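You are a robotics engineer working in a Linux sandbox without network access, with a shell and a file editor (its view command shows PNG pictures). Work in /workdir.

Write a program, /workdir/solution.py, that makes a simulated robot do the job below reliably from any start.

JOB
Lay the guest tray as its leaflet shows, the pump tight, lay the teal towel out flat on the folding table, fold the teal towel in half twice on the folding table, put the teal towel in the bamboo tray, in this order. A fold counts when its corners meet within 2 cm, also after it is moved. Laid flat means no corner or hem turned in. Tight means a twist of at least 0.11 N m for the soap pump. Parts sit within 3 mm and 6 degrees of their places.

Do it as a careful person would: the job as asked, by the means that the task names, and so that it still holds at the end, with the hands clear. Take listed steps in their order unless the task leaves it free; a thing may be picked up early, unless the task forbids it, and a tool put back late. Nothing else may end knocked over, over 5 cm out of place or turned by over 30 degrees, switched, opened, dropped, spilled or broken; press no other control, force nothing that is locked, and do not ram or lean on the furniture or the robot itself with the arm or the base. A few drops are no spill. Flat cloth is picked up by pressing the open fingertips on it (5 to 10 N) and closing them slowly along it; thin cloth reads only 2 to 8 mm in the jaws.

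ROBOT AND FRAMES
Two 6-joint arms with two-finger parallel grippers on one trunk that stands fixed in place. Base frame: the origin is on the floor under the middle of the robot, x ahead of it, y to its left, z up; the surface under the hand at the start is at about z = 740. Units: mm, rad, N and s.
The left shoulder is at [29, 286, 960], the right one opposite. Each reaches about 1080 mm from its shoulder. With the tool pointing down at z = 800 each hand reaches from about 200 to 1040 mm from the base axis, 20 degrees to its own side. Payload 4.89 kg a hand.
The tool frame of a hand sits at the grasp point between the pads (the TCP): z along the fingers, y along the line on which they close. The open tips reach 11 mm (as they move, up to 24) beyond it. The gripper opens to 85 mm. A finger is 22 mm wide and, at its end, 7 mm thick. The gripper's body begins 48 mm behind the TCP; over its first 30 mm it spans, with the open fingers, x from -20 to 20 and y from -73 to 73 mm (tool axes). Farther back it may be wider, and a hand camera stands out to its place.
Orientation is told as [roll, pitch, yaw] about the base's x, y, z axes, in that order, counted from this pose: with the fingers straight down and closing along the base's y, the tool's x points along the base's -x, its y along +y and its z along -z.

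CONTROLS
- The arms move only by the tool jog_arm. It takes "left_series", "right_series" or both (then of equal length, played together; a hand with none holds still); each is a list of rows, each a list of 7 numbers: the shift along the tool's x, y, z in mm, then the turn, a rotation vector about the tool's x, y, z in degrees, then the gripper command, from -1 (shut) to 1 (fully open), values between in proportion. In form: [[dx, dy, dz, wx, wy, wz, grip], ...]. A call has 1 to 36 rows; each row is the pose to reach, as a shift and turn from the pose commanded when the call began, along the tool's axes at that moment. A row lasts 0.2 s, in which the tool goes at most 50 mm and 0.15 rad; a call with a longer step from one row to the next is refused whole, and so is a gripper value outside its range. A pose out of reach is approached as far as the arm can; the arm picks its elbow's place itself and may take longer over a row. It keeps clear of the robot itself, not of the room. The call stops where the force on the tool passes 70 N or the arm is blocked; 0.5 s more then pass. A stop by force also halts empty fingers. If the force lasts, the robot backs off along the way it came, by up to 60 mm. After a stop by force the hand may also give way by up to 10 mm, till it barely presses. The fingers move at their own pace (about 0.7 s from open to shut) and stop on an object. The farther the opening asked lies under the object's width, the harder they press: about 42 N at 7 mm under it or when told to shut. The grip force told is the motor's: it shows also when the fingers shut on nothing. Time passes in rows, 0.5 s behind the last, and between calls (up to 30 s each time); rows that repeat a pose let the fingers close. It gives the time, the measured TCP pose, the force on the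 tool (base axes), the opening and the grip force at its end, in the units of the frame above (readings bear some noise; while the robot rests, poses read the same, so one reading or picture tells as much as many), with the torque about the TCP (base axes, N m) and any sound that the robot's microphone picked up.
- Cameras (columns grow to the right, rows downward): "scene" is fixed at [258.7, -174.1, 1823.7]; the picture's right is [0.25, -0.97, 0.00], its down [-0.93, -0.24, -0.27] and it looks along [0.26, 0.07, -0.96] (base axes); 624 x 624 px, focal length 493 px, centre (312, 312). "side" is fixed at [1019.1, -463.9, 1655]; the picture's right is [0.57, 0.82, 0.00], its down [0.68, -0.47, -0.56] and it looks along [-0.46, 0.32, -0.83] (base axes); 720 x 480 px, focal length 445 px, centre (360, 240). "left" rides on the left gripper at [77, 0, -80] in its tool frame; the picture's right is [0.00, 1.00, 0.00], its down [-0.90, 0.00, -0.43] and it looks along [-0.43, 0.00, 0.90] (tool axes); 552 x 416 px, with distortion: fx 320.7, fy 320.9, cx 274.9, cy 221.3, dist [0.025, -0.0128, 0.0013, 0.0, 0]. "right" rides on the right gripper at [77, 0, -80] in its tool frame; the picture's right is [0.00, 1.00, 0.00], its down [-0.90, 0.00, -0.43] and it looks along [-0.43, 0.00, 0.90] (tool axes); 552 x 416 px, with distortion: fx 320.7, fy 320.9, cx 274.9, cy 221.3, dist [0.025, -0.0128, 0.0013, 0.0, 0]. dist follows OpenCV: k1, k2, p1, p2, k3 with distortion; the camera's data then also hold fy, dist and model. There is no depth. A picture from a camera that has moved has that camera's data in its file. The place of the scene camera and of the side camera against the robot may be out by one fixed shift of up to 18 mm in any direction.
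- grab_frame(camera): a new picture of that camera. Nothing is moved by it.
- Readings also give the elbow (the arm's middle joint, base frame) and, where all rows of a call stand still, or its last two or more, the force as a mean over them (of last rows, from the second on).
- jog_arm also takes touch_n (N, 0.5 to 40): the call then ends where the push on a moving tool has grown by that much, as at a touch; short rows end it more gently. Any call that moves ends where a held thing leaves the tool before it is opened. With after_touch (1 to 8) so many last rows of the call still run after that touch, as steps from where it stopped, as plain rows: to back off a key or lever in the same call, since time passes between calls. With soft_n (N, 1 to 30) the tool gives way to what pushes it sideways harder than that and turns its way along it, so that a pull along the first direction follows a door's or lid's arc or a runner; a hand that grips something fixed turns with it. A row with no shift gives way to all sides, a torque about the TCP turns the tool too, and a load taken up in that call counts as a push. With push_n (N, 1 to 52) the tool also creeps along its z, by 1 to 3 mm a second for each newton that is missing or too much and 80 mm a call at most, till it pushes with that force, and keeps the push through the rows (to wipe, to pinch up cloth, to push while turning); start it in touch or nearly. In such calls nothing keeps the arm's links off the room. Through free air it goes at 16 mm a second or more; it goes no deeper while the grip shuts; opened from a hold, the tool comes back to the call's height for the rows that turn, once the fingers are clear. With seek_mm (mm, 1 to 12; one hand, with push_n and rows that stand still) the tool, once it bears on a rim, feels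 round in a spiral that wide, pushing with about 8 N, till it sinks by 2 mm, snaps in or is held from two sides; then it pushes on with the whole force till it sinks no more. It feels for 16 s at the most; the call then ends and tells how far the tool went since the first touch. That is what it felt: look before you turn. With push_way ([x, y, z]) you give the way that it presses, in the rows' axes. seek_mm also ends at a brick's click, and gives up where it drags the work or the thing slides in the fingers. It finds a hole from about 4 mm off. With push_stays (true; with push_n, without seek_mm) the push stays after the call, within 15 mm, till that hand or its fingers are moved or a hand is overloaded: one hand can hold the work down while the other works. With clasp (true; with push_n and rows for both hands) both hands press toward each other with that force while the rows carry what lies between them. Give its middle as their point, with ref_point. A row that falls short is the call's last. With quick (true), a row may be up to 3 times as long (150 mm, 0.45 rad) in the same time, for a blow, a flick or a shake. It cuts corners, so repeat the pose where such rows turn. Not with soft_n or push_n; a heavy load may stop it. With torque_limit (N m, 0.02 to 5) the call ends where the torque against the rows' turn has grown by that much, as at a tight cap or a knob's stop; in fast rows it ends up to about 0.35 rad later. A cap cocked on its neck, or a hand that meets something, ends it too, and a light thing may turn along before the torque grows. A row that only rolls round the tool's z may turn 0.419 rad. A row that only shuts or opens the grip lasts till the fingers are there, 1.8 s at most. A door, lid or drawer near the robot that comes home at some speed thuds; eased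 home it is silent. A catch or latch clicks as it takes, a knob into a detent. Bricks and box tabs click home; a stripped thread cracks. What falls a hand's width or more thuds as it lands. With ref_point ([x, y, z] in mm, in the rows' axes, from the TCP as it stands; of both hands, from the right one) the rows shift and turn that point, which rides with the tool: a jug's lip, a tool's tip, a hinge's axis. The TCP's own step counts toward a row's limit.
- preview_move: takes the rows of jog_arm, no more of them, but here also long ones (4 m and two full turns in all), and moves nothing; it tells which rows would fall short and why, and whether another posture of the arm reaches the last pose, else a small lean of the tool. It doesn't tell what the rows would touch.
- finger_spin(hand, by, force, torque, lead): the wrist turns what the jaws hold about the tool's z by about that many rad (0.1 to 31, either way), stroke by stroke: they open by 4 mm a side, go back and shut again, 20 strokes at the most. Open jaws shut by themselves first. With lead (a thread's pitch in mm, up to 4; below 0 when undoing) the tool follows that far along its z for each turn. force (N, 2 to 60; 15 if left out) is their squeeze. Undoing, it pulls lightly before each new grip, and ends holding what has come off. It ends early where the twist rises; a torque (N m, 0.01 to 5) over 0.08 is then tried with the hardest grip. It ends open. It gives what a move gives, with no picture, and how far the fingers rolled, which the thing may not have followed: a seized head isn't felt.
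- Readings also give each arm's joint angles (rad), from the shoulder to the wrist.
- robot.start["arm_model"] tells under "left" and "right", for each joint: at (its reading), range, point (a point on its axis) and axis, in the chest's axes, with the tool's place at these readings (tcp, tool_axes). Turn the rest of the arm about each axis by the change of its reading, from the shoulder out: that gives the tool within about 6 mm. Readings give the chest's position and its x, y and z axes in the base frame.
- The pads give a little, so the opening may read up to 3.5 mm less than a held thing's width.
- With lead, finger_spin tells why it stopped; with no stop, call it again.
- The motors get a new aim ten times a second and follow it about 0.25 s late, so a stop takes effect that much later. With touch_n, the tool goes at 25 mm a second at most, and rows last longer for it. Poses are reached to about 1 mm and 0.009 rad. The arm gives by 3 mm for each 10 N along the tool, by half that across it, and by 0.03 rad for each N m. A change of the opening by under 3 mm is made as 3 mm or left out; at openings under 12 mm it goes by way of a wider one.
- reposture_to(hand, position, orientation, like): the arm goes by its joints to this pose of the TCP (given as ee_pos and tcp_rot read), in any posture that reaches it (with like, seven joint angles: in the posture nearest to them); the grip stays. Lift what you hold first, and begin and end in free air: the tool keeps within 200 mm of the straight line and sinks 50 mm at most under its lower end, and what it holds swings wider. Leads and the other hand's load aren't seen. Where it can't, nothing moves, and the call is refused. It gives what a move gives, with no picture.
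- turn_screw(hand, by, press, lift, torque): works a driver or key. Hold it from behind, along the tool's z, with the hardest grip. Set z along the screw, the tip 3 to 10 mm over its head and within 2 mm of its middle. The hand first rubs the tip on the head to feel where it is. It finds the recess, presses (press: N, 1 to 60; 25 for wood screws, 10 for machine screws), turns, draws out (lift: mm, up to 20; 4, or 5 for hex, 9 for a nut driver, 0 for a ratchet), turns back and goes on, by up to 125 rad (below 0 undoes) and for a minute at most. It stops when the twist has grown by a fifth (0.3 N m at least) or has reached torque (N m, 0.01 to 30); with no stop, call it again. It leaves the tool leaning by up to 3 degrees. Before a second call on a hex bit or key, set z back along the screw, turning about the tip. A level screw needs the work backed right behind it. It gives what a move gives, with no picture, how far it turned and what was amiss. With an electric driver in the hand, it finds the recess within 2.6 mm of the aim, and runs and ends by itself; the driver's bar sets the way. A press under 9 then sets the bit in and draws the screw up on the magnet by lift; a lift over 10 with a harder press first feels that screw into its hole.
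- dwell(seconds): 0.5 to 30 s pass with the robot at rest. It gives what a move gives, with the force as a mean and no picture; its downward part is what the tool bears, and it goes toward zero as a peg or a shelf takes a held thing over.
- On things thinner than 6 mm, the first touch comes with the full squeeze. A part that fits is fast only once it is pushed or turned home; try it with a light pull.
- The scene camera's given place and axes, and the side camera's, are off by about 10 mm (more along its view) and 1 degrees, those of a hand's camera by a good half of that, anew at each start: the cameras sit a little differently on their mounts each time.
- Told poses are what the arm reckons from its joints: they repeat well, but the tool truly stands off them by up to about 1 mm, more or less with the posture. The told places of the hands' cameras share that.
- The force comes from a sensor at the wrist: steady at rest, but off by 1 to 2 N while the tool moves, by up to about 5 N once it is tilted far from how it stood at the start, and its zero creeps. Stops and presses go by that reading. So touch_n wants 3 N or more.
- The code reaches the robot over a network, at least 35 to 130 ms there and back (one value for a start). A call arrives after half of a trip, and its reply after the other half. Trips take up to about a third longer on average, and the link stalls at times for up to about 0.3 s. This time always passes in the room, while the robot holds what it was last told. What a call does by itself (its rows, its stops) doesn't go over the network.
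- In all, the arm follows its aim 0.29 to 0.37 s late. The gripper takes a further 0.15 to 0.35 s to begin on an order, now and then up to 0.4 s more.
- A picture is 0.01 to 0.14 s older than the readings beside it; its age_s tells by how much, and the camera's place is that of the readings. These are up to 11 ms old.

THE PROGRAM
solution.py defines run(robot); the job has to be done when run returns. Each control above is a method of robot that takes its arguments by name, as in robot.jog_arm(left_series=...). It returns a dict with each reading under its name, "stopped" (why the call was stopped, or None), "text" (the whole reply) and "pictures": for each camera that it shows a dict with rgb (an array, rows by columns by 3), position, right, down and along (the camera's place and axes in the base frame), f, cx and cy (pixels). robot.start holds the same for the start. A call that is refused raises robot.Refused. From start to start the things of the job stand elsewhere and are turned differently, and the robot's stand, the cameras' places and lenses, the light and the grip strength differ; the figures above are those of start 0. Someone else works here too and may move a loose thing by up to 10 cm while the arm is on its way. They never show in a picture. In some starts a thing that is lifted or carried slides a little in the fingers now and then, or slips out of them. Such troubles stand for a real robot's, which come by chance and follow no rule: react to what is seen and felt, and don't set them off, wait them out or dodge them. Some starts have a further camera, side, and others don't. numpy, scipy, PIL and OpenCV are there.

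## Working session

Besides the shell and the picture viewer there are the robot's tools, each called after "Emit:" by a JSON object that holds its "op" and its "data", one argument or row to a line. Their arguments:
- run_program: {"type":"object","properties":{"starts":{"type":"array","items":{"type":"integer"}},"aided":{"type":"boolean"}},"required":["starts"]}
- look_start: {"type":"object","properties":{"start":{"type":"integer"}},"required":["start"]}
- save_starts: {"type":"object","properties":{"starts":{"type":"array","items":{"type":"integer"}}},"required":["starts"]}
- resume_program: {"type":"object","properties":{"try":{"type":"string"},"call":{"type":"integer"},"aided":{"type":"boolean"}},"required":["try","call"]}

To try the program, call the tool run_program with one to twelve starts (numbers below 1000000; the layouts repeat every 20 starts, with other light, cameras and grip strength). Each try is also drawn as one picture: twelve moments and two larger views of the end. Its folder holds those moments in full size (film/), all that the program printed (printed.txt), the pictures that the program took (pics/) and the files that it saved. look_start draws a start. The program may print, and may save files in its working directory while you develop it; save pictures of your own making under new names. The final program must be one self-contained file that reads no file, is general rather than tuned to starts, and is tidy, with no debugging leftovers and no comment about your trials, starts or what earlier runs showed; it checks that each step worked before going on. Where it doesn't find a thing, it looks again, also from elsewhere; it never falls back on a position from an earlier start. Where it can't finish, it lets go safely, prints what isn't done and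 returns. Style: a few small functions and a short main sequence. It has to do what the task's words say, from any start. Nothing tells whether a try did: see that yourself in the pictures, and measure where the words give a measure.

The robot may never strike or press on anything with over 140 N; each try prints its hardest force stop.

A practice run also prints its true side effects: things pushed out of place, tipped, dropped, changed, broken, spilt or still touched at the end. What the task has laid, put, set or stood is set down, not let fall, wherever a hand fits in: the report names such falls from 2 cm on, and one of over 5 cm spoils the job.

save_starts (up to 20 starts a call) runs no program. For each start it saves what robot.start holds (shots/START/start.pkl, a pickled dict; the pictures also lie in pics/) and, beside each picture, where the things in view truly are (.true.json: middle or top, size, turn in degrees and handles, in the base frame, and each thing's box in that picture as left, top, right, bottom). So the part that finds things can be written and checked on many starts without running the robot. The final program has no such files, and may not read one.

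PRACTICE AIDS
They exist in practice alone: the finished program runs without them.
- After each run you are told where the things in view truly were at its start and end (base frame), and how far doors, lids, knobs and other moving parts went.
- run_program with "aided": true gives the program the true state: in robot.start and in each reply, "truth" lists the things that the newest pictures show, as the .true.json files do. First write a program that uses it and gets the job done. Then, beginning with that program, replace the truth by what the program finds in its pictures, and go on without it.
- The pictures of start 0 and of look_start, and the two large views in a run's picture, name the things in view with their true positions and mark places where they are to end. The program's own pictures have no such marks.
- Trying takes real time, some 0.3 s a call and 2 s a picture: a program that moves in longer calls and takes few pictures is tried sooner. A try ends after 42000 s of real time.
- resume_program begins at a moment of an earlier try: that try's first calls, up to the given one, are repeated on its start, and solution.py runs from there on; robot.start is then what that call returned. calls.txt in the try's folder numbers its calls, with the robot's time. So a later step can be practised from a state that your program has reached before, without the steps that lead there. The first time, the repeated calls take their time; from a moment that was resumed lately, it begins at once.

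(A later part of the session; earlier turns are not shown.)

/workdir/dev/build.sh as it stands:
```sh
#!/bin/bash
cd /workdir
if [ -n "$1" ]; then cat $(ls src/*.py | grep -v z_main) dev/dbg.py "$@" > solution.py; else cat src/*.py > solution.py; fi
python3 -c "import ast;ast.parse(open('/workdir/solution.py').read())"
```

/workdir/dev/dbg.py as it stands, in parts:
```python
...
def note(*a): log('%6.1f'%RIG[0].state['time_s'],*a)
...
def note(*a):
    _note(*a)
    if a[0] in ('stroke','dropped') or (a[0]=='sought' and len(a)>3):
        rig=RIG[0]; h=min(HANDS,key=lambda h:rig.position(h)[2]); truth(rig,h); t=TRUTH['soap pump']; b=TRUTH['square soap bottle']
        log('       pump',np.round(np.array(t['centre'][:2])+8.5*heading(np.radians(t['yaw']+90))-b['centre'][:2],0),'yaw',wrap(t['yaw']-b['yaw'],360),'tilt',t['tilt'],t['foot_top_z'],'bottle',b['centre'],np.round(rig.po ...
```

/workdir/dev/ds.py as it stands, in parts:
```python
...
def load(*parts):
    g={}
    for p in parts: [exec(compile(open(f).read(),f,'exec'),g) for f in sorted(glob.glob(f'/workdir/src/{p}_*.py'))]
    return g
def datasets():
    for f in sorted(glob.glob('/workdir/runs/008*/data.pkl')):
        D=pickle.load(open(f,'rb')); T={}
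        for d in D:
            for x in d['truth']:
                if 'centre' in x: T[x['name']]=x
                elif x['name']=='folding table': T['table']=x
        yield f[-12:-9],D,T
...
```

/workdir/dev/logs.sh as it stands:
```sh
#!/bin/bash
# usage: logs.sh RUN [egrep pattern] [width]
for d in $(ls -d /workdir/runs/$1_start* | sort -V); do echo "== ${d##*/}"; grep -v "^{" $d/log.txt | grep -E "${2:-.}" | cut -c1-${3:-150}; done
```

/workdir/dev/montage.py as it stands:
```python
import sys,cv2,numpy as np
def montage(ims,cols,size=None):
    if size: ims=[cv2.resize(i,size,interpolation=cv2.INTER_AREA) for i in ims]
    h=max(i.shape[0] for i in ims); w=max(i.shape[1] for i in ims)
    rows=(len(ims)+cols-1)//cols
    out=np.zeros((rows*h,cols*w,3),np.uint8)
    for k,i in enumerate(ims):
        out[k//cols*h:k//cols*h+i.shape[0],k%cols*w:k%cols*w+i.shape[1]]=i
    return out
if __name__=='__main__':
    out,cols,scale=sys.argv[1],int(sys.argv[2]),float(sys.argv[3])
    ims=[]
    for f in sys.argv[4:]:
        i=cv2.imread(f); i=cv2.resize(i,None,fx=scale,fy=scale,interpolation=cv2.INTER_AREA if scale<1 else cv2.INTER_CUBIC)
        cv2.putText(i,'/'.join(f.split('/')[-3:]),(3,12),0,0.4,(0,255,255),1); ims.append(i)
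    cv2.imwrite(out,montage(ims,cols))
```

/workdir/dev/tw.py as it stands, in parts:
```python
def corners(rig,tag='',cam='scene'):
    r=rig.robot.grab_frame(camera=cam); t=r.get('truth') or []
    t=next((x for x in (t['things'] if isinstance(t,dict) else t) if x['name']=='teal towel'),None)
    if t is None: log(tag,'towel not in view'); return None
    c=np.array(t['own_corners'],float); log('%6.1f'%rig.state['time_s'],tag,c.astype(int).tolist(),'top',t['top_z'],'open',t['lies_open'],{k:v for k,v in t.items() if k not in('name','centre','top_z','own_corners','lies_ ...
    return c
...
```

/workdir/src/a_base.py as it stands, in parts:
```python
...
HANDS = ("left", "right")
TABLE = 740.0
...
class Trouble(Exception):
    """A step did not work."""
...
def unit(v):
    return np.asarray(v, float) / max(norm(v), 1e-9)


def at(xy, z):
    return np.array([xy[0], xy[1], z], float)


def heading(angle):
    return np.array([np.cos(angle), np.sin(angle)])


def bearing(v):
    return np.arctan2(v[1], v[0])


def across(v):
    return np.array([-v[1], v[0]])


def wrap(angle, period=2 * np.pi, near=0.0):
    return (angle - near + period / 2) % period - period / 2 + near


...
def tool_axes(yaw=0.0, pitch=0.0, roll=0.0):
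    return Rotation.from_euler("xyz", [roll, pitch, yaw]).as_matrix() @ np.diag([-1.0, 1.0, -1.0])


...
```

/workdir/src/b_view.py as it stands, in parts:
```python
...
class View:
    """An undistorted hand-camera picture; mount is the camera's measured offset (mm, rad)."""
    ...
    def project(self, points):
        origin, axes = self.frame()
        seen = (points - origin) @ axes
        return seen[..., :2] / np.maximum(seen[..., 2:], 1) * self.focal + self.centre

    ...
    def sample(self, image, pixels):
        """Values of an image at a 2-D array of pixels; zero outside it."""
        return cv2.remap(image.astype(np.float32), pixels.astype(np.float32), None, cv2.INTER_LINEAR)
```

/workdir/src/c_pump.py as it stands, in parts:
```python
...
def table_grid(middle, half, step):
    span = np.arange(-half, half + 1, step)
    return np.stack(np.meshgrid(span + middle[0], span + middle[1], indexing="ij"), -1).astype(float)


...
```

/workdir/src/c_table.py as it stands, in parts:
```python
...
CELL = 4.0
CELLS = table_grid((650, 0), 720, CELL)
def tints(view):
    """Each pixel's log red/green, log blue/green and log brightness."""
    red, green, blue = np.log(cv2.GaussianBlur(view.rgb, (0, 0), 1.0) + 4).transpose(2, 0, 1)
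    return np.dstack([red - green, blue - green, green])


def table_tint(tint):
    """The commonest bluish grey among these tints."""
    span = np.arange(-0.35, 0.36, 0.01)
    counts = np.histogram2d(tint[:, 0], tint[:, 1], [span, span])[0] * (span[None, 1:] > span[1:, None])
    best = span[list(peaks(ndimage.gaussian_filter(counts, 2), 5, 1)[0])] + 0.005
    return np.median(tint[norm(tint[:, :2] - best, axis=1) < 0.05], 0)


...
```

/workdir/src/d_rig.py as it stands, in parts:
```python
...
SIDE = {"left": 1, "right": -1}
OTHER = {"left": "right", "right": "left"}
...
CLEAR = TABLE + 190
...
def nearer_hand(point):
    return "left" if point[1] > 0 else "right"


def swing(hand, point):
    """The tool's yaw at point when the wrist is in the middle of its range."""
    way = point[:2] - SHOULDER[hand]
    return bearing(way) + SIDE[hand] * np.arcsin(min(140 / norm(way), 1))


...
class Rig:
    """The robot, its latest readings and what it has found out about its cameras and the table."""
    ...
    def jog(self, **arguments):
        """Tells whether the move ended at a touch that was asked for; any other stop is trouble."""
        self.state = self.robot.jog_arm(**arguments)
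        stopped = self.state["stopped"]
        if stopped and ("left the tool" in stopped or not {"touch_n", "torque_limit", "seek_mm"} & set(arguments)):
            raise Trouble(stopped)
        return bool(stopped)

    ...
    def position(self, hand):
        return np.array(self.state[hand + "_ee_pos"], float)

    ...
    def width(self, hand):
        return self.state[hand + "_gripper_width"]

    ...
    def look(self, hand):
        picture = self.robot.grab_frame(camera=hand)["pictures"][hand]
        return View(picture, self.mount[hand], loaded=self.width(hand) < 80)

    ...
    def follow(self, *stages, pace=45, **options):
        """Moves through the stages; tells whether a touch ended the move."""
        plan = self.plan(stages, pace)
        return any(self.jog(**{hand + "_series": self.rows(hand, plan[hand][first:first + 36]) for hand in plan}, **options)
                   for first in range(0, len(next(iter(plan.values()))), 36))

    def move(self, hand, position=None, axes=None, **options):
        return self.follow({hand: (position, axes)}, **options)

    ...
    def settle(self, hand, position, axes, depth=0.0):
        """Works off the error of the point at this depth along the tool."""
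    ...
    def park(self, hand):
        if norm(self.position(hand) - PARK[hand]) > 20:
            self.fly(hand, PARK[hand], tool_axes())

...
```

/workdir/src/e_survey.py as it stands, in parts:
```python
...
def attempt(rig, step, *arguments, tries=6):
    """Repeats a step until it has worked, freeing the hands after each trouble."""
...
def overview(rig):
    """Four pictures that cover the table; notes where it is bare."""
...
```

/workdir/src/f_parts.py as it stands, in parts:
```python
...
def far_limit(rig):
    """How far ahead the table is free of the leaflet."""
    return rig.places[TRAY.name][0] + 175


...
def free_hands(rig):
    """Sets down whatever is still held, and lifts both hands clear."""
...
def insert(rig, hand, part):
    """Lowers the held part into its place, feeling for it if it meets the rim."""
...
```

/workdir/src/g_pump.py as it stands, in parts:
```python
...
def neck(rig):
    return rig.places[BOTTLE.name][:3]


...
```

View /workdir/view/a.png

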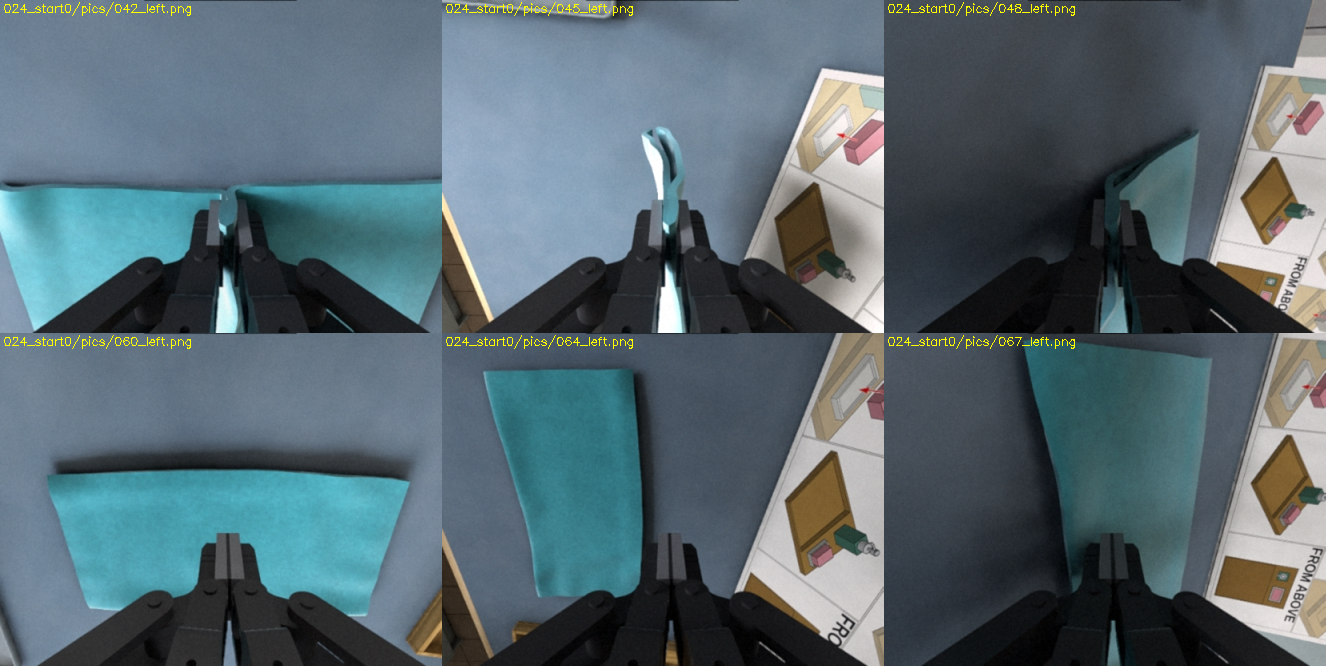

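```bash
cd /workdir && d=$(ls -d runs/* | tail -1); grep touch $d/log.txt | cut -c1-150; sed -n 36,48p $d/calls.txt | cut -c1-220; python3 - <<'E'
import pickle
d=pickle.load(open('/workdir/shots/0/start.pkl','rb'))
for h in ('left','right'):
    m=d['arm_model'][h]
    print(h,{k:v for k,v in m.items() if k!='joints'} if isinstance(m,dict) else '')
    for j in (m['joints'] if 'joints' in m else []): print('  ',j)
E
```

```text
  touch left [519.4, 32.3, 757.1]
  touch right [514.0, -237.9, 756.9]
  touch left [615.2, -99.1, 878.8]
  touch right [471.3, -99.0, 926.8]
36 63.8 s jog_arm
37 63.9 s grab_frame
38 65.2 s jog_arm
39 68.7 s jog_arm
40 68.8 s grab_frame
41 72.9 s jog_arm
42 75.0 s jog_arm
43 77.8 s jog_arm
44 78.7 s jog_arm
45 81.0 s jog_arm
46 81.1 s grab_frame
47 82.0 s jog_arm
48 87.1 s jog_arm
left {'at': [0.22672, 0.06999, 0.0, 1.67412, 1.74498, 1.57097, 0.22619], 'range': [[-2.96706, 2.96706], [-1.65806, 1.95477], [0.0, 0.0], [0.03491, 2.86234], [-1.15192, 4.76475], [-2.96706, 2.96706], [-3.05433, 3.05433]], 'point': [[60.0, 420.0, 0.0], [29.0, 285.5, 0.0], [29.0, 285.5, 0.0], [87.4, 406.5, 424.0], [463.7, 319.7, 356.3], [435.1, 196.0, 356.3], [532.7, 173.5, 256.4]], 'axis': [[0.0, 0.0, -1.0], [0.2247, 0.9744, 0.0], [0.0, 0.0, 0.0], [0.2247, 0.9744, 0.0], [-0.2247, -0.9744, 0.0], [0.9744, -0.2247, 0.0009], [-0.0009, 0.0, 1.0]], 'slides': [False, False, False, False, False, False, False], 'tcp': [532.8, 173.5, 114.4], 'tool_axes': [[-1.0, 0.0005, -0.0009], [0.0005, 1.0, 0.0], [0.0009, 0.0, -1.0]]}
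right {'at': [0.01466, 0.01833, 0.0, 1.81671, 1.83504, 1.57097, 0.01518], 'range': [[-2.96706, 2.96706], [-1.65806, 1.95477], [0.0, 0.0], [0.03491, 2.86234], [-1.15192, 4.76475], [-2.96706, 2.96706], [-3.05433, 3.05433]], 'point': [[60.0, -420.0, 0.0], [58.0, -282.0, 0.0], [58.0, -282.0, 0.0], [67.7, -412.9, 424.9], [446.1, -407.3, 322.5], [444.2, -280.3, 322.5], [544.2, -278.9, 222.5]], 'axis': [[0.0, 0.0, 1.0], [-0.0147, 0.9999, 0.0], [0.0, 0.0, 0.0], [-0.0147, 0.9999, 0.0], [0.0147, -0.9999, 0.0], [-0.9999, -0.0147, 0.0001], [-0.0001, -0.0003, -1.0]], 'slides': [False, False, False, False, False, False, False], 'tcp': [544.2, -278.9, 80.5], 'tool_axes': [[-1.0, 0.0004, 0.0001], [0.0004, 1.0, -0.0003], [-0.0001, -0.0003, -1.0]]}
```

```bash
cd /workdir
grep -n -A8 "^def table_grid\|^def peaks" src/*.py | cut -d- -f3- | head -30
cat > src/h_outline.py <<'E'


# ---------------------------------------------------------------- seeing the towel

Tip = namedtuple("Tip", "point way angle")
SHEET, LAYER = 305.0, 6.5


def teal(view):
    """A level that is above zero where the picture shows the towel."""
    tint = tints(view)
    tint -= table_tint(tint[view.clear])
    return np.minimum(-0.27 - tint[..., 0], tint[..., 1] + 0.2)


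def footprint(views, cells, height):
    """The largest patch of cells that is teal in all the pictures that show it, and the cells that are shown."""
    level = np.full(cells.shape[:2], np.inf)
    for view in views:
        pixels = view.project(np.insert(cells, 2, TABLE + height, axis=2))
        level = np.where(view.sample(view.clear, pixels) > 0.99, np.minimum(level, view.sample(teal(view), pixels)), level)
    labels, count = ndimage.label(ndimage.binary_opening((level > 0) & (level < np.inf), iterations=2))
    patch = labels == 1 + np.argmax(np.bincount(labels.ravel(), minlength=count + 2)[1:])
    return ndimage.binary_fill_holes(patch), level < np.inf


def border(patch, cells):
    """The patch's outline, anticlockwise, as points 2 mm apart."""
    contour = max(cv2.findContours(np.uint8(patch), cv2.RETR_EXTERNAL, cv2.CHAIN_APPROX_NONE)[0], key=len)[:, 0]
    points = ndimage.gaussian_filter1d(cells[contour[:, 1], contour[:, 0]], 1.5, axis=0, mode="wrap")
    points = points[::int(np.sign(cv2.contourArea(np.float32(points), True)))]
    along = np.cumsum(norm(points - np.roll(points, 1, 0), axis=1))
    return np.array([np.interp(np.arange(0, along[-1], 2), along, each, period=along[-1]) for each in points.T]).T


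def area(outline):
    return cv2.contourArea(np.float32(outline))


def tips(outline):
    """The outline's sharp points, each with the way in which it points and its angle."""
    ahead, behind = (np.roll(outline, steps, 0) - outline for steps in (-18, 18))
    angle = (bearing(behind.T) - bearing(ahead.T)) % (2 * np.pi)
    sharp = np.flatnonzero((angle == ndimage.minimum_filter1d(angle, 21, mode="wrap")) & (angle < 2.35))
    return [Tip(outline[k], -unit(unit(ahead[k]) + unit(behind[k])), angle[k]) for k in sharp]


def pair_poses(middle, z, gap, angle=0.0):
    """The hands on either side of middle, with their cameras outward."""
    return {hand: (at(middle + SIDE[hand] * gap / 2 * across(heading(angle)), z), tool_axes(angle - SIDE[hand] * np.pi / 2))
            for hand in HANDS}


def see_towel(rig, height=4.0):
    """The towel's outline from both hand cameras; looks over the whole table if need be."""
    for _ in range(4):
        middle = rig.places["towel"]
        rig.opening = {hand: 85.0 for hand in HANDS}
        rig.follow({hand: (at(rig.position(hand), max(rig.position(hand)[2], CLEAR)), None) for hand in HANDS},
                   pair_poses(middle, TABLE + 420, 280))
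        cells = table_grid(middle, 330, 1.5)
        patch, shown = footprint([rig.look(hand) for hand in HANDS], cells, height)
        if patch.sum() < 4000:
            patch, cells = footprint(overview(rig), CELLS, 20)[0], CELLS
            rig.places["towel"] = cells[patch].mean(0) if patch.any() else middle
            continue
        rig.places["towel"] = cells[patch].mean(0)
        if ndimage.binary_erosion(shown, iterations=3)[patch].all() and norm(rig.places["towel"] - middle) < 90:
            return border(patch, cells)
    raise Trouble("the towel is not to be seen")


def work_spot(rig):
    """The middle of the widest free square of table before the leaflet."""
    views = overview(rig)
    towel = footprint(views, CELLS, 10)[0]
    if towel.any():
        rig.places["towel"] = CELLS[towel].mean(0)
    free = ndimage.binary_fill_holes(rig.bare | ndimage.binary_dilation(towel, iterations=8))
    worth = ndimage.distance_transform_cdt(free) * CELL - 2 * (CELLS[..., 0] - far_limit(rig) + 180).clip(0)
    worth = ndimage.gaussian_filter(worth, 12)
    return CELLS[np.unravel_index(worth.argmax(), worth.shape)]
E
```

```text
src/c_pump.py:64:def table_grid(middle, half, step):
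    span = np.arange(-half, half + 1, step)
    return np.stack(np.meshgrid(span + middle[0], span + middle[1], indexing="ij"), -1).astype(float)


src/c_pump.py:69:def peaks(score, window, count):
    rows, columns = np.nonzero(score == ndimage.maximum_filter(score, window))
    return [(rows[k], columns[k]) for k in np.argsort(-score[rows, columns])[:count]]


def tube_ends(view, middle, limit):
    """The pixels of both ends of whatever looks most like the white tube round middle."""
    grid = table_grid(middle, 240, 1.5)
    pixels = view.project(np.insert(grid, 2, TABLE + 25, axis=2))
```

```bash
cd /workdir && cat > src/i_cloth.py <<'E'


# ---------------------------------------------------------------- handling cloth

def shifted(poses, way):
    return {hand: (position + way, axes) for hand, (position, axes) in poses.items()}


def raised(rig, hands, z):
    return {hand: (at(rig.position(hand), z), None) for hand in hands}


def set_jaws(rig, hands, opening, wait=0, **options):
    """Opens or shuts these hands together, after standing still for wait rows."""
    rows = {hand + "_series": [[0] * 6 + [width / 42.5 - 1] for width in [rig.opening[hand]] * wait + [opening] * 2]
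            for hand in hands}
    rig.opening.update({hand: opening for hand in hands})
    rig.jog(**rows, **options)


def pinch(rig, poses, opening):
    """Presses the open fingertips on the cloth under these poses, shuts them and lifts a little."""
    if len(poses) == 1:
        rig.park(OTHER[next(iter(poses))])
    rig.opening.update({hand: opening for hand in poses})
    rig.follow(*({hand: (at(position, z), axes) for hand, (position, axes) in poses.items()} for z in (CLEAR + 30, TABLE + 75)))
    for hand, (position, axes) in poses.items():
        rig.settle(hand, at(position, TABLE + 75), axes)
        rig.move(hand, at(position, TABLE + 5), axes, touch_n=4)
    set_jaws(rig, poses, 0, wait=2, push_n=7)
    note("pinched", [(rig.position(hand)[2], rig.width(hand)) for hand in poses])
    rig.follow(raised(rig, poses, TABLE + 90), pace=20)
    if min(rig.width(hand) for hand in poses) < 2:
        raise Trouble("the fingers did not get the cloth")


def lay(rig, poses, way, hang):
    """Draws the cloth, which hangs down by hang, along way onto the table, till the hands are at poses; lets go."""
    rig.follow(shifted(poses, at(-way * (hang + 25), hang + 40)), pace=30)
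    rig.follow(shifted(poses, at(-way * (hang + 10), hang + 5)), shifted(poses, at(-way * 15, 10)), poses, pace=20)
    set_jaws(rig, poses, 45)
    rig.follow(raised(rig, poses, CLEAR), pace=25)


def misses_pump(rig, point, yaw):
    """Whether a hand down at point keeps clear of the bottle and its pump."""
    hull = point + np.array([[0, 0, 0], [85, 0, 0], [0, 55, 0], [0, -55, 0]]) @ tool_axes(yaw)[:2].T
    return norm(hull - neck(rig)[:2], axis=1).min() > 62


def draw_out(rig, spot, tip):
    """Lifts the towel by one tip and draws it out aslant over the work spot."""
    hand, way = nearer_hand(tip.point), heading(-0.75 * np.pi)
    yaw = wrap(bearing(tip.way) + np.pi / 2, np.pi, bearing(way) + np.pi / 2)
    pinch(rig, {hand: (tip.point - 15 * tip.way, tool_axes(yaw))}, 45)
    yaw += wrap(bearing(way) - bearing(tip.way))
    rig.follow(raised(rig, [hand], TABLE + 470), pace=30)
    lay(rig, {hand: (at(spot + 180 * way, TABLE + 30), tool_axes(yaw))}, way, 400)


def stretch(rig):
    """Parts the hands till the cloth between them is taut; gives their distance."""
    way = unit(rig.position("left") - rig.position("right"))
    middle = (rig.position("left") + rig.position("right")) / 2
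    rig.follow({hand: (middle + SIDE[hand] * 220 * way, None) for hand in HANDS}, touch_n=4)
    return norm(rig.position("left") - rig.position("right"))


def spread(rig, spot, pair):
    """Lifts the towel by two tips, stretches it between them and lays it on the work spot."""
    pair = dict(zip(HANDS, sorted(pair, key=lambda tip: -tip.point[1])))
    line = pair["left"].point - pair["right"].point
    angle, grips, yaws = bearing(line) - np.pi / 2, {}, {}
    for hand, tip in pair.items():
        yaws[hand] = -SIDE[hand] * np.pi / 2
        yaw = wrap(bearing(tip.way) + np.pi / 2, np.pi, yaws[hand] + angle)
        if abs(yaw - swing(hand, tip.point)) > 2.8 or not misses_pump(rig, tip.point, yaw):
            yaw, yaws[hand] = yaw + SIDE[hand] * np.pi, -yaws[hand]
        grips[hand] = (tip.point - 15 * tip.way, tool_axes(yaw))
    pinch(rig, grips, 45)
    rig.follow(raised(rig, HANDS, TABLE + 380), pace=30)
    rig.follow({hand: (at(spot + [0, SIDE[hand] * 100], TABLE + 380), tool_axes(yaws[hand])) for hand in HANDS}, pace=30)
    gap = stretch(rig) - 4
    note("stretched", gap, [rig.width(hand) for hand in HANDS])
    slant, hang, ahead = (0.7, 210, 30) if gap > 310 else (0, 280, 127)
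    way = heading(slant) * np.sign(heading(angle) @ (pair["left"].way + pair["right"].way))
    lay(rig, {hand: (position, tool_axes(yaws[hand] + slant))
              for hand, (position, _) in pair_poses(spot + ahead * way, TABLE + 30, gap, slant).items()}, way, hang)


def square_of(outline):
    """The middle, side lengths and heading of the smallest rectangle round the outline."""
    middle, sides, angle = cv2.minAreaRect(np.float32(outline))
    quarters = round(angle / 90)
    return np.array(middle), np.roll(sides, quarters), np.radians(angle - 90 * quarters)


def is_flat(outline):
    _, sides, _ = square_of(outline)
    return area(outline) > 0.93 * SHEET ** 2 and area(outline) > 0.94 * sides.prod()


def pair_worth(pair):
    """How much two tips look like neighbouring corners."""
    line = pair[0].point - pair[1].point
    slants = [np.arccos(np.clip(sign * unit(line) @ tip.way, -1, 1)) for sign, tip in zip((1, -1), pair)]
    return -abs(norm(line) - 295) / 30 - sum(abs(slant - np.pi / 4) for slant in slants) - sum(abs(tip.angle - 1.6) for tip in pair)
E
cat > dev/e5.py <<'E'

DATA=[]
_look=Rig.look
def look(rig,hand):
    r=rig.robot.grab_frame(camera=hand); t=r.get('truth') or []
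    rig.tw=next((x for x in (t['things'] if isinstance(t,dict) else t) if x['name']=='teal towel'),getattr(rig,'tw',None))
    v=View(r['pictures'][hand],rig.mount[hand],loaded=rig.width(hand)<80); rig.views=getattr(rig,'views',[])[-1:]+[v]
    return v
Rig.look=look
def record(rig,outline,**k):
    cells=table_grid(rig.spot,300,1.5); ims=[]
    for v in rig.views:
        px=v.project(np.insert(cells,2,TABLE+4,axis=2)); ims.append(np.uint8(v.sample(v.rgb,px)*(v.sample(v.clear,px)>0.99)[...,None]))
    DATA.append(dict(outline=outline,spot=rig.spot,tw=rig.tw,ims=ims,t=rig.state['time_s'],**k)); pickle.dump(DATA,open('data.pkl','wb'))
    note('seen open',rig.tw['lies_open'],'area',area(outline)/SHEET**2,'sides',square_of(outline)[1],k.get('act'))
def run(robot):
    rig=Rig(robot); rng=np.random.default_rng(int(robot.start['left_ee_pos'][0]*10))
    attempt(rig,survey,tries=2)
    rig.spot=spot=work_spot(rig); note('spot',spot)
    first=rng.random()<0.5
    for k in range(6):
        try:
            outline=see_towel(rig); found=[t for t in tips(outline) if norm(t.point-neck(rig)[:2])>80]
            if is_flat(outline) or k==5: record(rig,outline,act='flat' if is_flat(outline) else 'end'); break
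            if k==0 and first:
                pair=[min(found,key=lambda t:t.angle)]
            elif k==0: pair=max(combinations(found,2),key=lambda p:norm(p[0].point-p[1].point))
            else: pair=max(combinations(found,2),key=pair_worth)
            record(rig,outline,pair=[tuple(t) for t in pair],act=len(pair))
            draw_out(rig,spot,pair[0]) if len(pair)==1 else spread(rig,spot,pair)
        except (Trouble,robot.Refused) as t:
            note('trouble',t); free_hands(rig)
E
dev/build.sh dev/e5.py
cat > dev/plot.py <<'E'
import pickle,glob,sys,cv2,numpy as np
from montage import montage
run=sys.argv[1]; only=sys.argv[2].split(',') if len(sys.argv)>2 and sys.argv[2] else None; size=int(sys.argv[3]) if len(sys.argv)>3 else 220
ims=[]
for d in sorted(glob.glob(f'/workdir/runs/{run}_start*'),key=lambda s:int(s.split('start')[1])):
    s=d.split('start')[1]
    if only and s not in only: continue
    try: D=pickle.load(open(d+'/data.pkl','rb'))
    except FileNotFoundError: continue
    for k,e in enumerate(D):
        a,b=e['ims']; n=a.shape[0]; y=np.arange(n)[None,:]*1.5-300+e['spot'][1]
        im=np.where((((y>e['outline'][:,1].mean())&a.any(2))|~b.any(2))[...,None],a,b)[::-1,::-1,::-1].copy()
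        px=lambda p:tuple(int(v) for v in (n-1-(np.array(p[:2])-e['spot']+300)/1.5)[::-1])
        for i,c in enumerate(e['tw']['own_corners']): cv2.circle(im,px(c),5,(0,0,255),-1); cv2.putText(im,str(i),px(np.array(c[:2])+[0,-8]),0,0.6,(255,255,255),2)
        for p in e.get('pair',[]): cv2.arrowedLine(im,px(p[0]-30*p[1]),px(p[0]+25*p[1]),(0,255,255),3)
        im=cv2.resize(im[30:-30,30:-30],(size,size),interpolation=cv2.INTER_AREA)
        cv2.putText(im,f"{s}.{k} {e['tw']['lies_open']} {e.get('act')}",(2,14),0,0.5,(0,255,255),1); ims.append(im)
cv2.imwrite('/workdir/view/a.png',montage(ims,1560//size)); print(len(ims))
E
```

```text
(no output)
```

Emit:
{"op": "run_program", "data": {
  "starts": [0,1,2,3,5,6,7,9],
  "aided": true
}}

```text
start 0: the program ran to its end; ended at 207 s after 109 calls; force stops 0; side effects: none; picture: runs/025_start0/film.png
truly, at the start (base frame, mm): bamboo tray middle [556.0, -456.0, 750.0], turned -100.0 degrees; square soap bottle middle [571.0, 256.0, 788.0], turned -95.0 degrees; soap dish middle [483.0, 228.0, 757.0], turned -95.0 degrees; guest soap middle [406.0, 235.0, 755.0], turned -95.0 degrees; soap pump middle [556.0, 187.0, 801.0], turned -95.0 degrees; teal towel middle [594.0, -110.0, 764.0], its own corners [[611.0, -95.0, 743.0], [705.0, -64.0, 754.0], [593.0, -188.0, 782.0], [456.0, -43.0, 743.0]], 24% lying open; folding table top [740.0, -330.0, 740.0], turned -90.0 degrees; bamboo tray top [511.0, -448.0, 745.0], turned -100.0 degrees; soap things tray middle [488.0, 228.0, 773.0], turned -95.0 degrees; guest tray leaflet middle [886.0, -125.0, 873.0], turned -100.0 degrees
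truly, at the end (base frame, mm): bamboo tray middle [556.0, -456.0, 750.0], turned -100.0 degrees; square soap bottle middle [571.0, 256.0, 788.0], turned -95.0 degrees; soap dish middle [483.0, 228.0, 757.0], turned -95.0 degrees; guest soap middle [406.0, 235.0, 755.0], turned -95.0 degrees; soap pump middle [556.0, 187.0, 801.0], turned -95.0 degrees; teal towel middle [516.0, -90.0, 743.0], its own corners [[678.0, -228.0, 743.0], [657.0, 67.0, 751.0], [357.0, 58.0, 743.0], [374.0, -250.0, 743.0]], 100% lying open; folding table top [740.0, -330.0, 740.0], turned -90.0 degrees; bamboo tray top [511.0, -448.0, 745.0], turned -100.0 degrees; soap things tray middle [488.0, 228.0, 773.0], turned -95.0 degrees

start 1: the program ran to its end; ended at 204 s after 103 calls; force stops 0; side effects: none; picture: runs/025_start1/film.png
truly, at the start (base frame, mm): bamboo tray middle [641.0, -248.0, 750.0], turned -90.0 degrees; square soap bottle middle [674.0, 443.0, 788.0], turned -90.0 degrees; soap dish middle [589.0, 408.0, 757.0], turned -90.0 degrees; guest soap middle [512.0, 407.0, 755.0], turned -90.0 degrees; soap pump middle [465.0, 342.0, 769.0], turned 43.0 degrees; teal towel middle [681.0, 30.0, 764.0], its own corners [[700.0, 43.0, 743.0], [793.0, 69.0, 751.0], [671.0, -39.0, 763.0], [541.0, 83.0, 743.0]], 23% lying open; folding table top [840.0, -180.0, 740.0], turned -90.0 degrees; bamboo tray top [595.0, -248.0, 745.0], turned -90.0 degrees; soap things tray middle [594.0, 408.0, 773.0], turned -90.0 degrees
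truly, at the end (base frame, mm): bamboo tray middle [641.0, -248.0, 750.0], turned -90.0 degrees; square soap bottle middle [674.0, 443.0, 788.0], turned -90.0 degrees; soap dish middle [589.0, 408.0, 757.0], turned -90.0 degrees; guest soap middle [512.0, 407.0, 755.0], turned -90.0 degrees; soap pump middle [465.0, 342.0, 769.0], turned 43.0 degrees; teal towel middle [597.0, 135.0, 743.0], its own corners [[740.0, 286.0, 743.0], [750.0, -19.0, 745.0], [445.0, -8.0, 747.0], [447.0, 290.0, 743.0]], 99% lying open; folding table top [840.0, -180.0, 740.0], turned -90.0 degrees; bamboo tray top [595.0, -248.0, 745.0], turned -90.0 degrees; soap things tray middle [594.0, 408.0, 773.0], turned -90.0 degrees

start 2: the program ran to its end; ended at 159 s after 77 calls; force stops 0; side effects: none; picture: runs/025_start2/film.png
truly, at the start (base frame, mm): bamboo tray middle [547.0, -249.0, 750.0], turned -95.0 degrees; square soap bottle middle [566.0, 396.0, 788.0], turned -83.0 degrees; soap dish middle [485.0, 351.0, 757.0], turned -83.0 degrees; guest soap middle [409.0, 342.0, 755.0], turned -83.0 degrees; soap pump middle [565.0, 325.0, 801.0], turned -83.0 degrees; teal towel middle [536.0, 60.0, 761.0], its own corners [[554.0, 64.0, 743.0], [656.0, 67.0, 754.0], [503.0, 94.0, 779.0], [408.0, 151.0, 743.0]], 24% lying open; folding table top [740.0, -230.0, 740.0], turned -90.0 degrees; bamboo tray top [501.0, -245.0, 745.0], turned -95.0 degrees; soap things tray middle [490.0, 351.0, 773.0], turned -83.0 degrees
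truly, at the end (base frame, mm): bamboo tray middle [547.0, -249.0, 750.0], turned -95.0 degrees; square soap bottle middle [566.0, 396.0, 788.0], turned -83.0 degrees; soap dish middle [485.0, 351.0, 757.0], turned -83.0 degrees; guest soap middle [409.0, 342.0, 755.0], turned -83.0 degrees; soap pump middle [565.0, 325.0, 801.0], turned -83.0 degrees; teal towel middle [511.0, 71.0, 743.0], its own corners [[365.0, -85.0, 743.0], [358.0, 223.0, 743.0], [660.0, 217.0, 744.0], [665.0, -71.0, 743.0]], 100% lying open; folding table top [740.0, -230.0, 740.0], turned -90.0 degrees; bamboo tray top [501.0, -245.0, 745.0], turned -95.0 degrees; soap things tray middle [490.0, 351.0, 773.0], turned -83.0 degrees

start 3: the program ran to its end; ended at 282 s after 145 calls; force stops 0; side effects: none; picture: runs/025_start3/film.png
truly, at the start (base frame, mm): bamboo tray middle [552.0, -538.0, 750.0], turned -103.0 degrees; square soap bottle middle [579.0, 249.0, 788.0], turned -88.0 degrees; soap dish middle [495.0, 212.0, 757.0], turned -88.0 degrees; guest soap middle [418.0, 209.0, 755.0], turned -88.0 degrees; soap pump middle [561.0, 100.0, 751.0], turned -106.0 degrees; teal towel middle [532.0, -57.0, 761.0], its own corners [[549.0, -54.0, 743.0], [646.0, -55.0, 751.0], [513.0, -11.0, 774.0], [406.0, 32.0, 743.0]], 25% lying open; folding table top [740.0, -380.0, 740.0], turned -90.0 degrees; bamboo tray top [507.0, -527.0, 745.0], turned -103.0 degrees; soap things tray middle [500.0, 212.0, 773.0], turned -88.0 degrees
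truly, at the end (base frame, mm): bamboo tray middle [552.0, -538.0, 750.0], turned -103.0 degrees; square soap bottle middle [579.0, 249.0, 788.0], turned -88.0 degrees; soap dish middle [495.0, 212.0, 757.0], turned -88.0 degrees; guest soap middle [418.0, 209.0, 755.0], turned -88.0 degrees; soap pump middle [561.0, 100.0, 751.0], turned -106.0 degrees; teal towel middle [524.0, -147.0, 743.0], its own corners [[664.0, -309.0, 743.0], [366.0, -282.0, 743.0], [381.0, 8.0, 743.0], [681.0, -3.0, 743.0]], 99% lying open; folding table top [740.0, -380.0, 740.0], turned -90.0 degrees; bamboo tray top [507.0, -527.0, 745.0], turned -103.0 degrees

start 5: the program ran to its end; ended at 150 s after 85 calls; force stops 0; side effects: guest pump on the floor; guest bottle broken; guest parts is still touched; picture: runs/025_start5/film.png
truly, at the start (base frame, mm): bamboo tray middle [512.0, -409.0, 750.0], turned -72.0 degrees; square soap bottle middle [516.0, 247.0, 788.0], turned -89.0 degrees; soap dish middle [432.0, 211.0, 757.0], turned -89.0 degrees; guest soap middle [355.0, 209.0, 755.0], turned -89.0 degrees; soap pump middle [440.0, 295.0, 752.0], turned -165.0 degrees; teal towel middle [503.0, -156.0, 763.0], its own corners [[525.0, -144.0, 743.0], [618.0, -119.0, 754.0], [506.0, -240.0, 768.0], [369.0, -94.0, 743.0]], 24% lying open; folding table top [690.0, -380.0, 740.0], turned -90.0 degrees; bamboo tray top [469.0, -423.0, 745.0], turned -72.0 degrees; soap things tray middle [437.0, 211.0, 773.0], turned -89.0 degrees; guest tray leaflet middle [879.0, -168.0, 873.0], turned -81.0 degrees
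truly, at the end (base frame, mm): bamboo tray middle [512.0, -409.0, 750.0], turned -72.0 degrees; square soap bottle middle [12471.0, -3737.0, -59984.0], turned -136.0 degrees; soap dish middle [294.0, 162.0, 767.0], turned -92.0 degrees; guest soap middle [250.0, 172.0, 780.0], turned -92.0 degrees; soap pump middle [160.0, 234.0, 18.0], turned 49.0 degrees; teal towel middle [466.0, -41.0, 743.0], its own corners [[322.0, -199.0, 743.0], [624.0, -189.0, 744.0], [610.0, 120.0, 743.0], [310.0, 92.0, 765.0]], 100% lying open; folding table top [690.0, -380.0, 740.0], turned -90.0 degrees; bamboo tray top [469.0, -423.0, 745.0], turned -72.0 degrees; soap things tray middle [209.0, 134.0, 814.0], turned -92.0 degrees

start 6: the program ran to its end; ended at 141 s after 77 calls; force stops 0; side effects: none; picture: runs/025_start6/film.png
truly, at the start (base frame, mm): bamboo tray middle [458.0, -281.0, 750.0], turned -67.0 degrees; square soap bottle middle [471.0, 373.0, 788.0], turned -90.0 degrees; soap dish middle [386.0, 338.0, 757.0], turned -90.0 degrees; guest soap middle [309.0, 337.0, 755.0], turned -90.0 degrees; soap pump middle [463.0, 303.0, 801.0], turned -90.0 degrees; teal towel middle [455.0, 84.0, 761.0], its own corners [[472.0, 89.0, 743.0], [575.0, 89.0, 754.0], [423.0, 119.0, 780.0], [326.0, 177.0, 743.0]], 24% lying open; folding table top [640.0, -230.0, 740.0], turned -90.0 degrees; bamboo tray top [416.0, -299.0, 745.0], turned -67.0 degrees; guest tray leaflet middle [772.0, -28.0, 873.0], turned -91.0 degrees; soap things tray middle [391.0, 338.0, 773.0], turned -90.0 degrees
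truly, at the end (base frame, mm): bamboo tray middle [458.0, -281.0, 750.0], turned -67.0 degrees; square soap bottle middle [478.0, 368.0, 788.0], turned -87.0 degrees; soap dish middle [395.0, 328.0, 757.0], turned -87.0 degrees; guest soap middle [318.0, 324.0, 755.0], turned -87.0 degrees; soap pump middle [473.0, 297.0, 801.0], turned -87.0 degrees; teal towel middle [385.0, 91.0, 744.0], its own corners [[262.0, -81.0, 747.0], [559.0, -36.0, 744.0], [502.0, 262.0, 758.0], [227.0, 213.0, 747.0]], 97% lying open; folding table top [640.0, -230.0, 740.0], turned -90.0 degrees; bamboo tray top [416.0, -299.0, 745.0], turned -67.0 degrees; soap things tray middle [400.0, 328.0, 773.0], turned -87.0 degrees

start 7: the program ran to its end; ended at 327 s after 193 calls; force stops 0; side effects: none; picture: runs/025_start7/film.png
truly, at the start (base frame, mm): bamboo tray middle [614.0, -280.0, 750.0], turned -68.0 degrees; square soap bottle middle [618.0, 335.0, 788.0], turned -89.0 degrees; soap dish middle [534.0, 298.0, 757.0], turned -89.0 degrees; guest soap middle [457.0, 296.0, 755.0], turned -89.0 degrees; soap pump middle [612.0, 265.0, 801.0], turned -89.0 degrees; teal towel middle [600.0, 35.0, 762.0], its own corners [[620.0, 43.0, 743.0], [718.0, 52.0, 752.0], [549.0, 69.0, 784.0], [472.0, 116.0, 743.0]], 23% lying open; folding table top [790.0, -280.0, 740.0], turned -90.0 degrees; bamboo tray top [572.0, -297.0, 745.0], turned -68.0 degrees; soap things tray middle [539.0, 298.0, 773.0], turned -89.0 degrees; guest tray leaflet middle [958.0, -87.0, 873.0], turned -84.0 degrees
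truly, at the end (base frame, mm): bamboo tray middle [613.0, -279.0, 750.0], turned -69.0 degrees; square soap bottle middle [618.0, 335.0, 788.0], turned -89.0 degrees; soap dish middle [534.0, 298.0, 757.0], turned -89.0 degrees; guest soap middle [457.0, 296.0, 755.0], turned -89.0 degrees; soap pump middle [612.0, 265.0, 801.0], turned -89.0 degrees; teal towel middle [476.0, -222.0, 759.0], its own corners [[415.0, -414.0, 743.0], [387.0, -260.0, 748.0], [524.0, -12.0, 747.0], [405.0, -237.0, 758.0]], 46% lying open; folding table top [790.0, -280.0, 740.0], turned -90.0 degrees; bamboo tray top [570.0, -296.0, 745.0], turned -69.0 degrees

start 9: the program ran to its end; ended at 195 s after 100 calls; force stops 0; side effects: none; picture: runs/025_start9/film.png
truly, at the start (base frame, mm): bamboo tray middle [488.0, -331.0, 750.0], turned -79.0 degrees; square soap bottle middle [525.0, 402.0, 788.0], turned -93.0 degrees; soap dish middle [439.0, 372.0, 757.0], turned -93.0 degrees; guest soap middle [362.0, 375.0, 755.0], turned -93.0 degrees; soap pump middle [496.0, 294.0, 771.0], turned -126.0 degrees; teal towel middle [495.0, 67.0, 762.0], its own corners [[514.0, 72.0, 743.0], [614.0, 75.0, 754.0], [448.0, 101.0, 784.0], [375.0, 160.0, 743.0]], 23% lying open; folding table top [690.0, -230.0, 740.0], turned -90.0 degrees; bamboo tray top [443.0, -339.0, 745.0], turned -79.0 degrees; soap things tray middle [444.0, 371.0, 773.0], turned -93.0 degrees; guest tray leaflet middle [846.0, -35.0, 873.0], turned -86.0 degrees
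truly, at the end (base frame, mm): bamboo tray middle [488.0, -331.0, 750.0], turned -79.0 degrees; square soap bottle middle [525.0, 402.0, 788.0], turned -93.0 degrees; soap dish middle [439.0, 372.0, 757.0], turned -93.0 degrees; guest soap middle [362.0, 375.0, 755.0], turned -93.0 degrees; soap pump middle [496.0, 294.0, 771.0], turned -126.0 degrees; teal towel middle [465.0, 36.0, 743.0], its own corners [[615.0, -118.0, 743.0], [618.0, 174.0, 747.0], [319.0, 195.0, 747.0], [310.0, -112.0, 743.0]], 99% lying open; folding table top [690.0, -230.0, 740.0], turned -90.0 degrees; bamboo tray top [443.0, -339.0, 745.0], turned -79.0 degrees; soap things tray middle [444.0, 371.0, 773.0], turned -93.0 degrees
```

```bash
cd /workdir && (cd dev && python3 plot.py 025); dev/logs.sh 025 "spot|stretched|trouble" 110
```

```text
33
== 025_start0
  52.1 spot [522.0, -80.0]
  94.0 stretched 385.81 [4.4, 3.9]
 139.9 stretched 272.4 [4.4, 2.8]
 191.8 stretched 280.1 [2.3, 3.7]
== 025_start1
  48.7 spot [614.0, 100.0]
 139.7 stretched 398.51 [4.8, 4.8]
 187.4 stretched 247.2 [4.0, 2.4]
== 025_start2
  48.6 spot [510.0, 72.0]
 144.0 stretched 260.4 [3.5, 4.0]
== 025_start3
  46.0 spot [530.0, -136.0]
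 109.0 trouble stopped in row 3 (left hand): the held thing left the tool; the commanded pose is now the measu
 176.3 stretched 237.61 [4.0, 4.4]
 218.4 stretched 265.2 [4.4, 4.0]
 263.8 stretched 255.51 [3.2, 4.0]
== 025_start5
  50.4 spot [470.0, -60.0]
  89.4 stretched 377.4 [2.9, 6.5]
 135.3 stretched 275.61 [3.2, 3.2]
== 025_start6
  47.5 spot [414.0, 72.0]
  85.3 stretched 383.81 [4.8, 4.5]
 125.6 stretched 278.5 [3.1, 2.8]
== 025_start7
  46.2 spot [598.0, -720.0]
  85.9 stretched 377.06 [7.1, 6.0]
  89.9 trouble row 1 steps farther than a row can; nothing moved
 137.0 stretched 270.14 [2.0, 3.2]
 138.7 trouble row 1 steps farther than a row can; nothing moved
 189.0 stretched 249.81 [3.2, 4.1]
 191.1 trouble row 1 steps farther than a row can; nothing moved
 228.5 stretched 196.25 [3.2, 8.0]
 230.1 trouble row 1 steps farther than a row can; nothing moved
 293.4 stretched 402.69 [5.3, 3.6]
 296.6 trouble row 1 steps farther than a row can; nothing moved
== 025_start9
  46.5 spot [462.0, 28.0]
  88.2 stretched 380.3 [6.4, 6.0]
 133.2 stretched 284.6 [5.6, 3.6]
 181.0 stretched 267.0 [3.6, 3.2]
```

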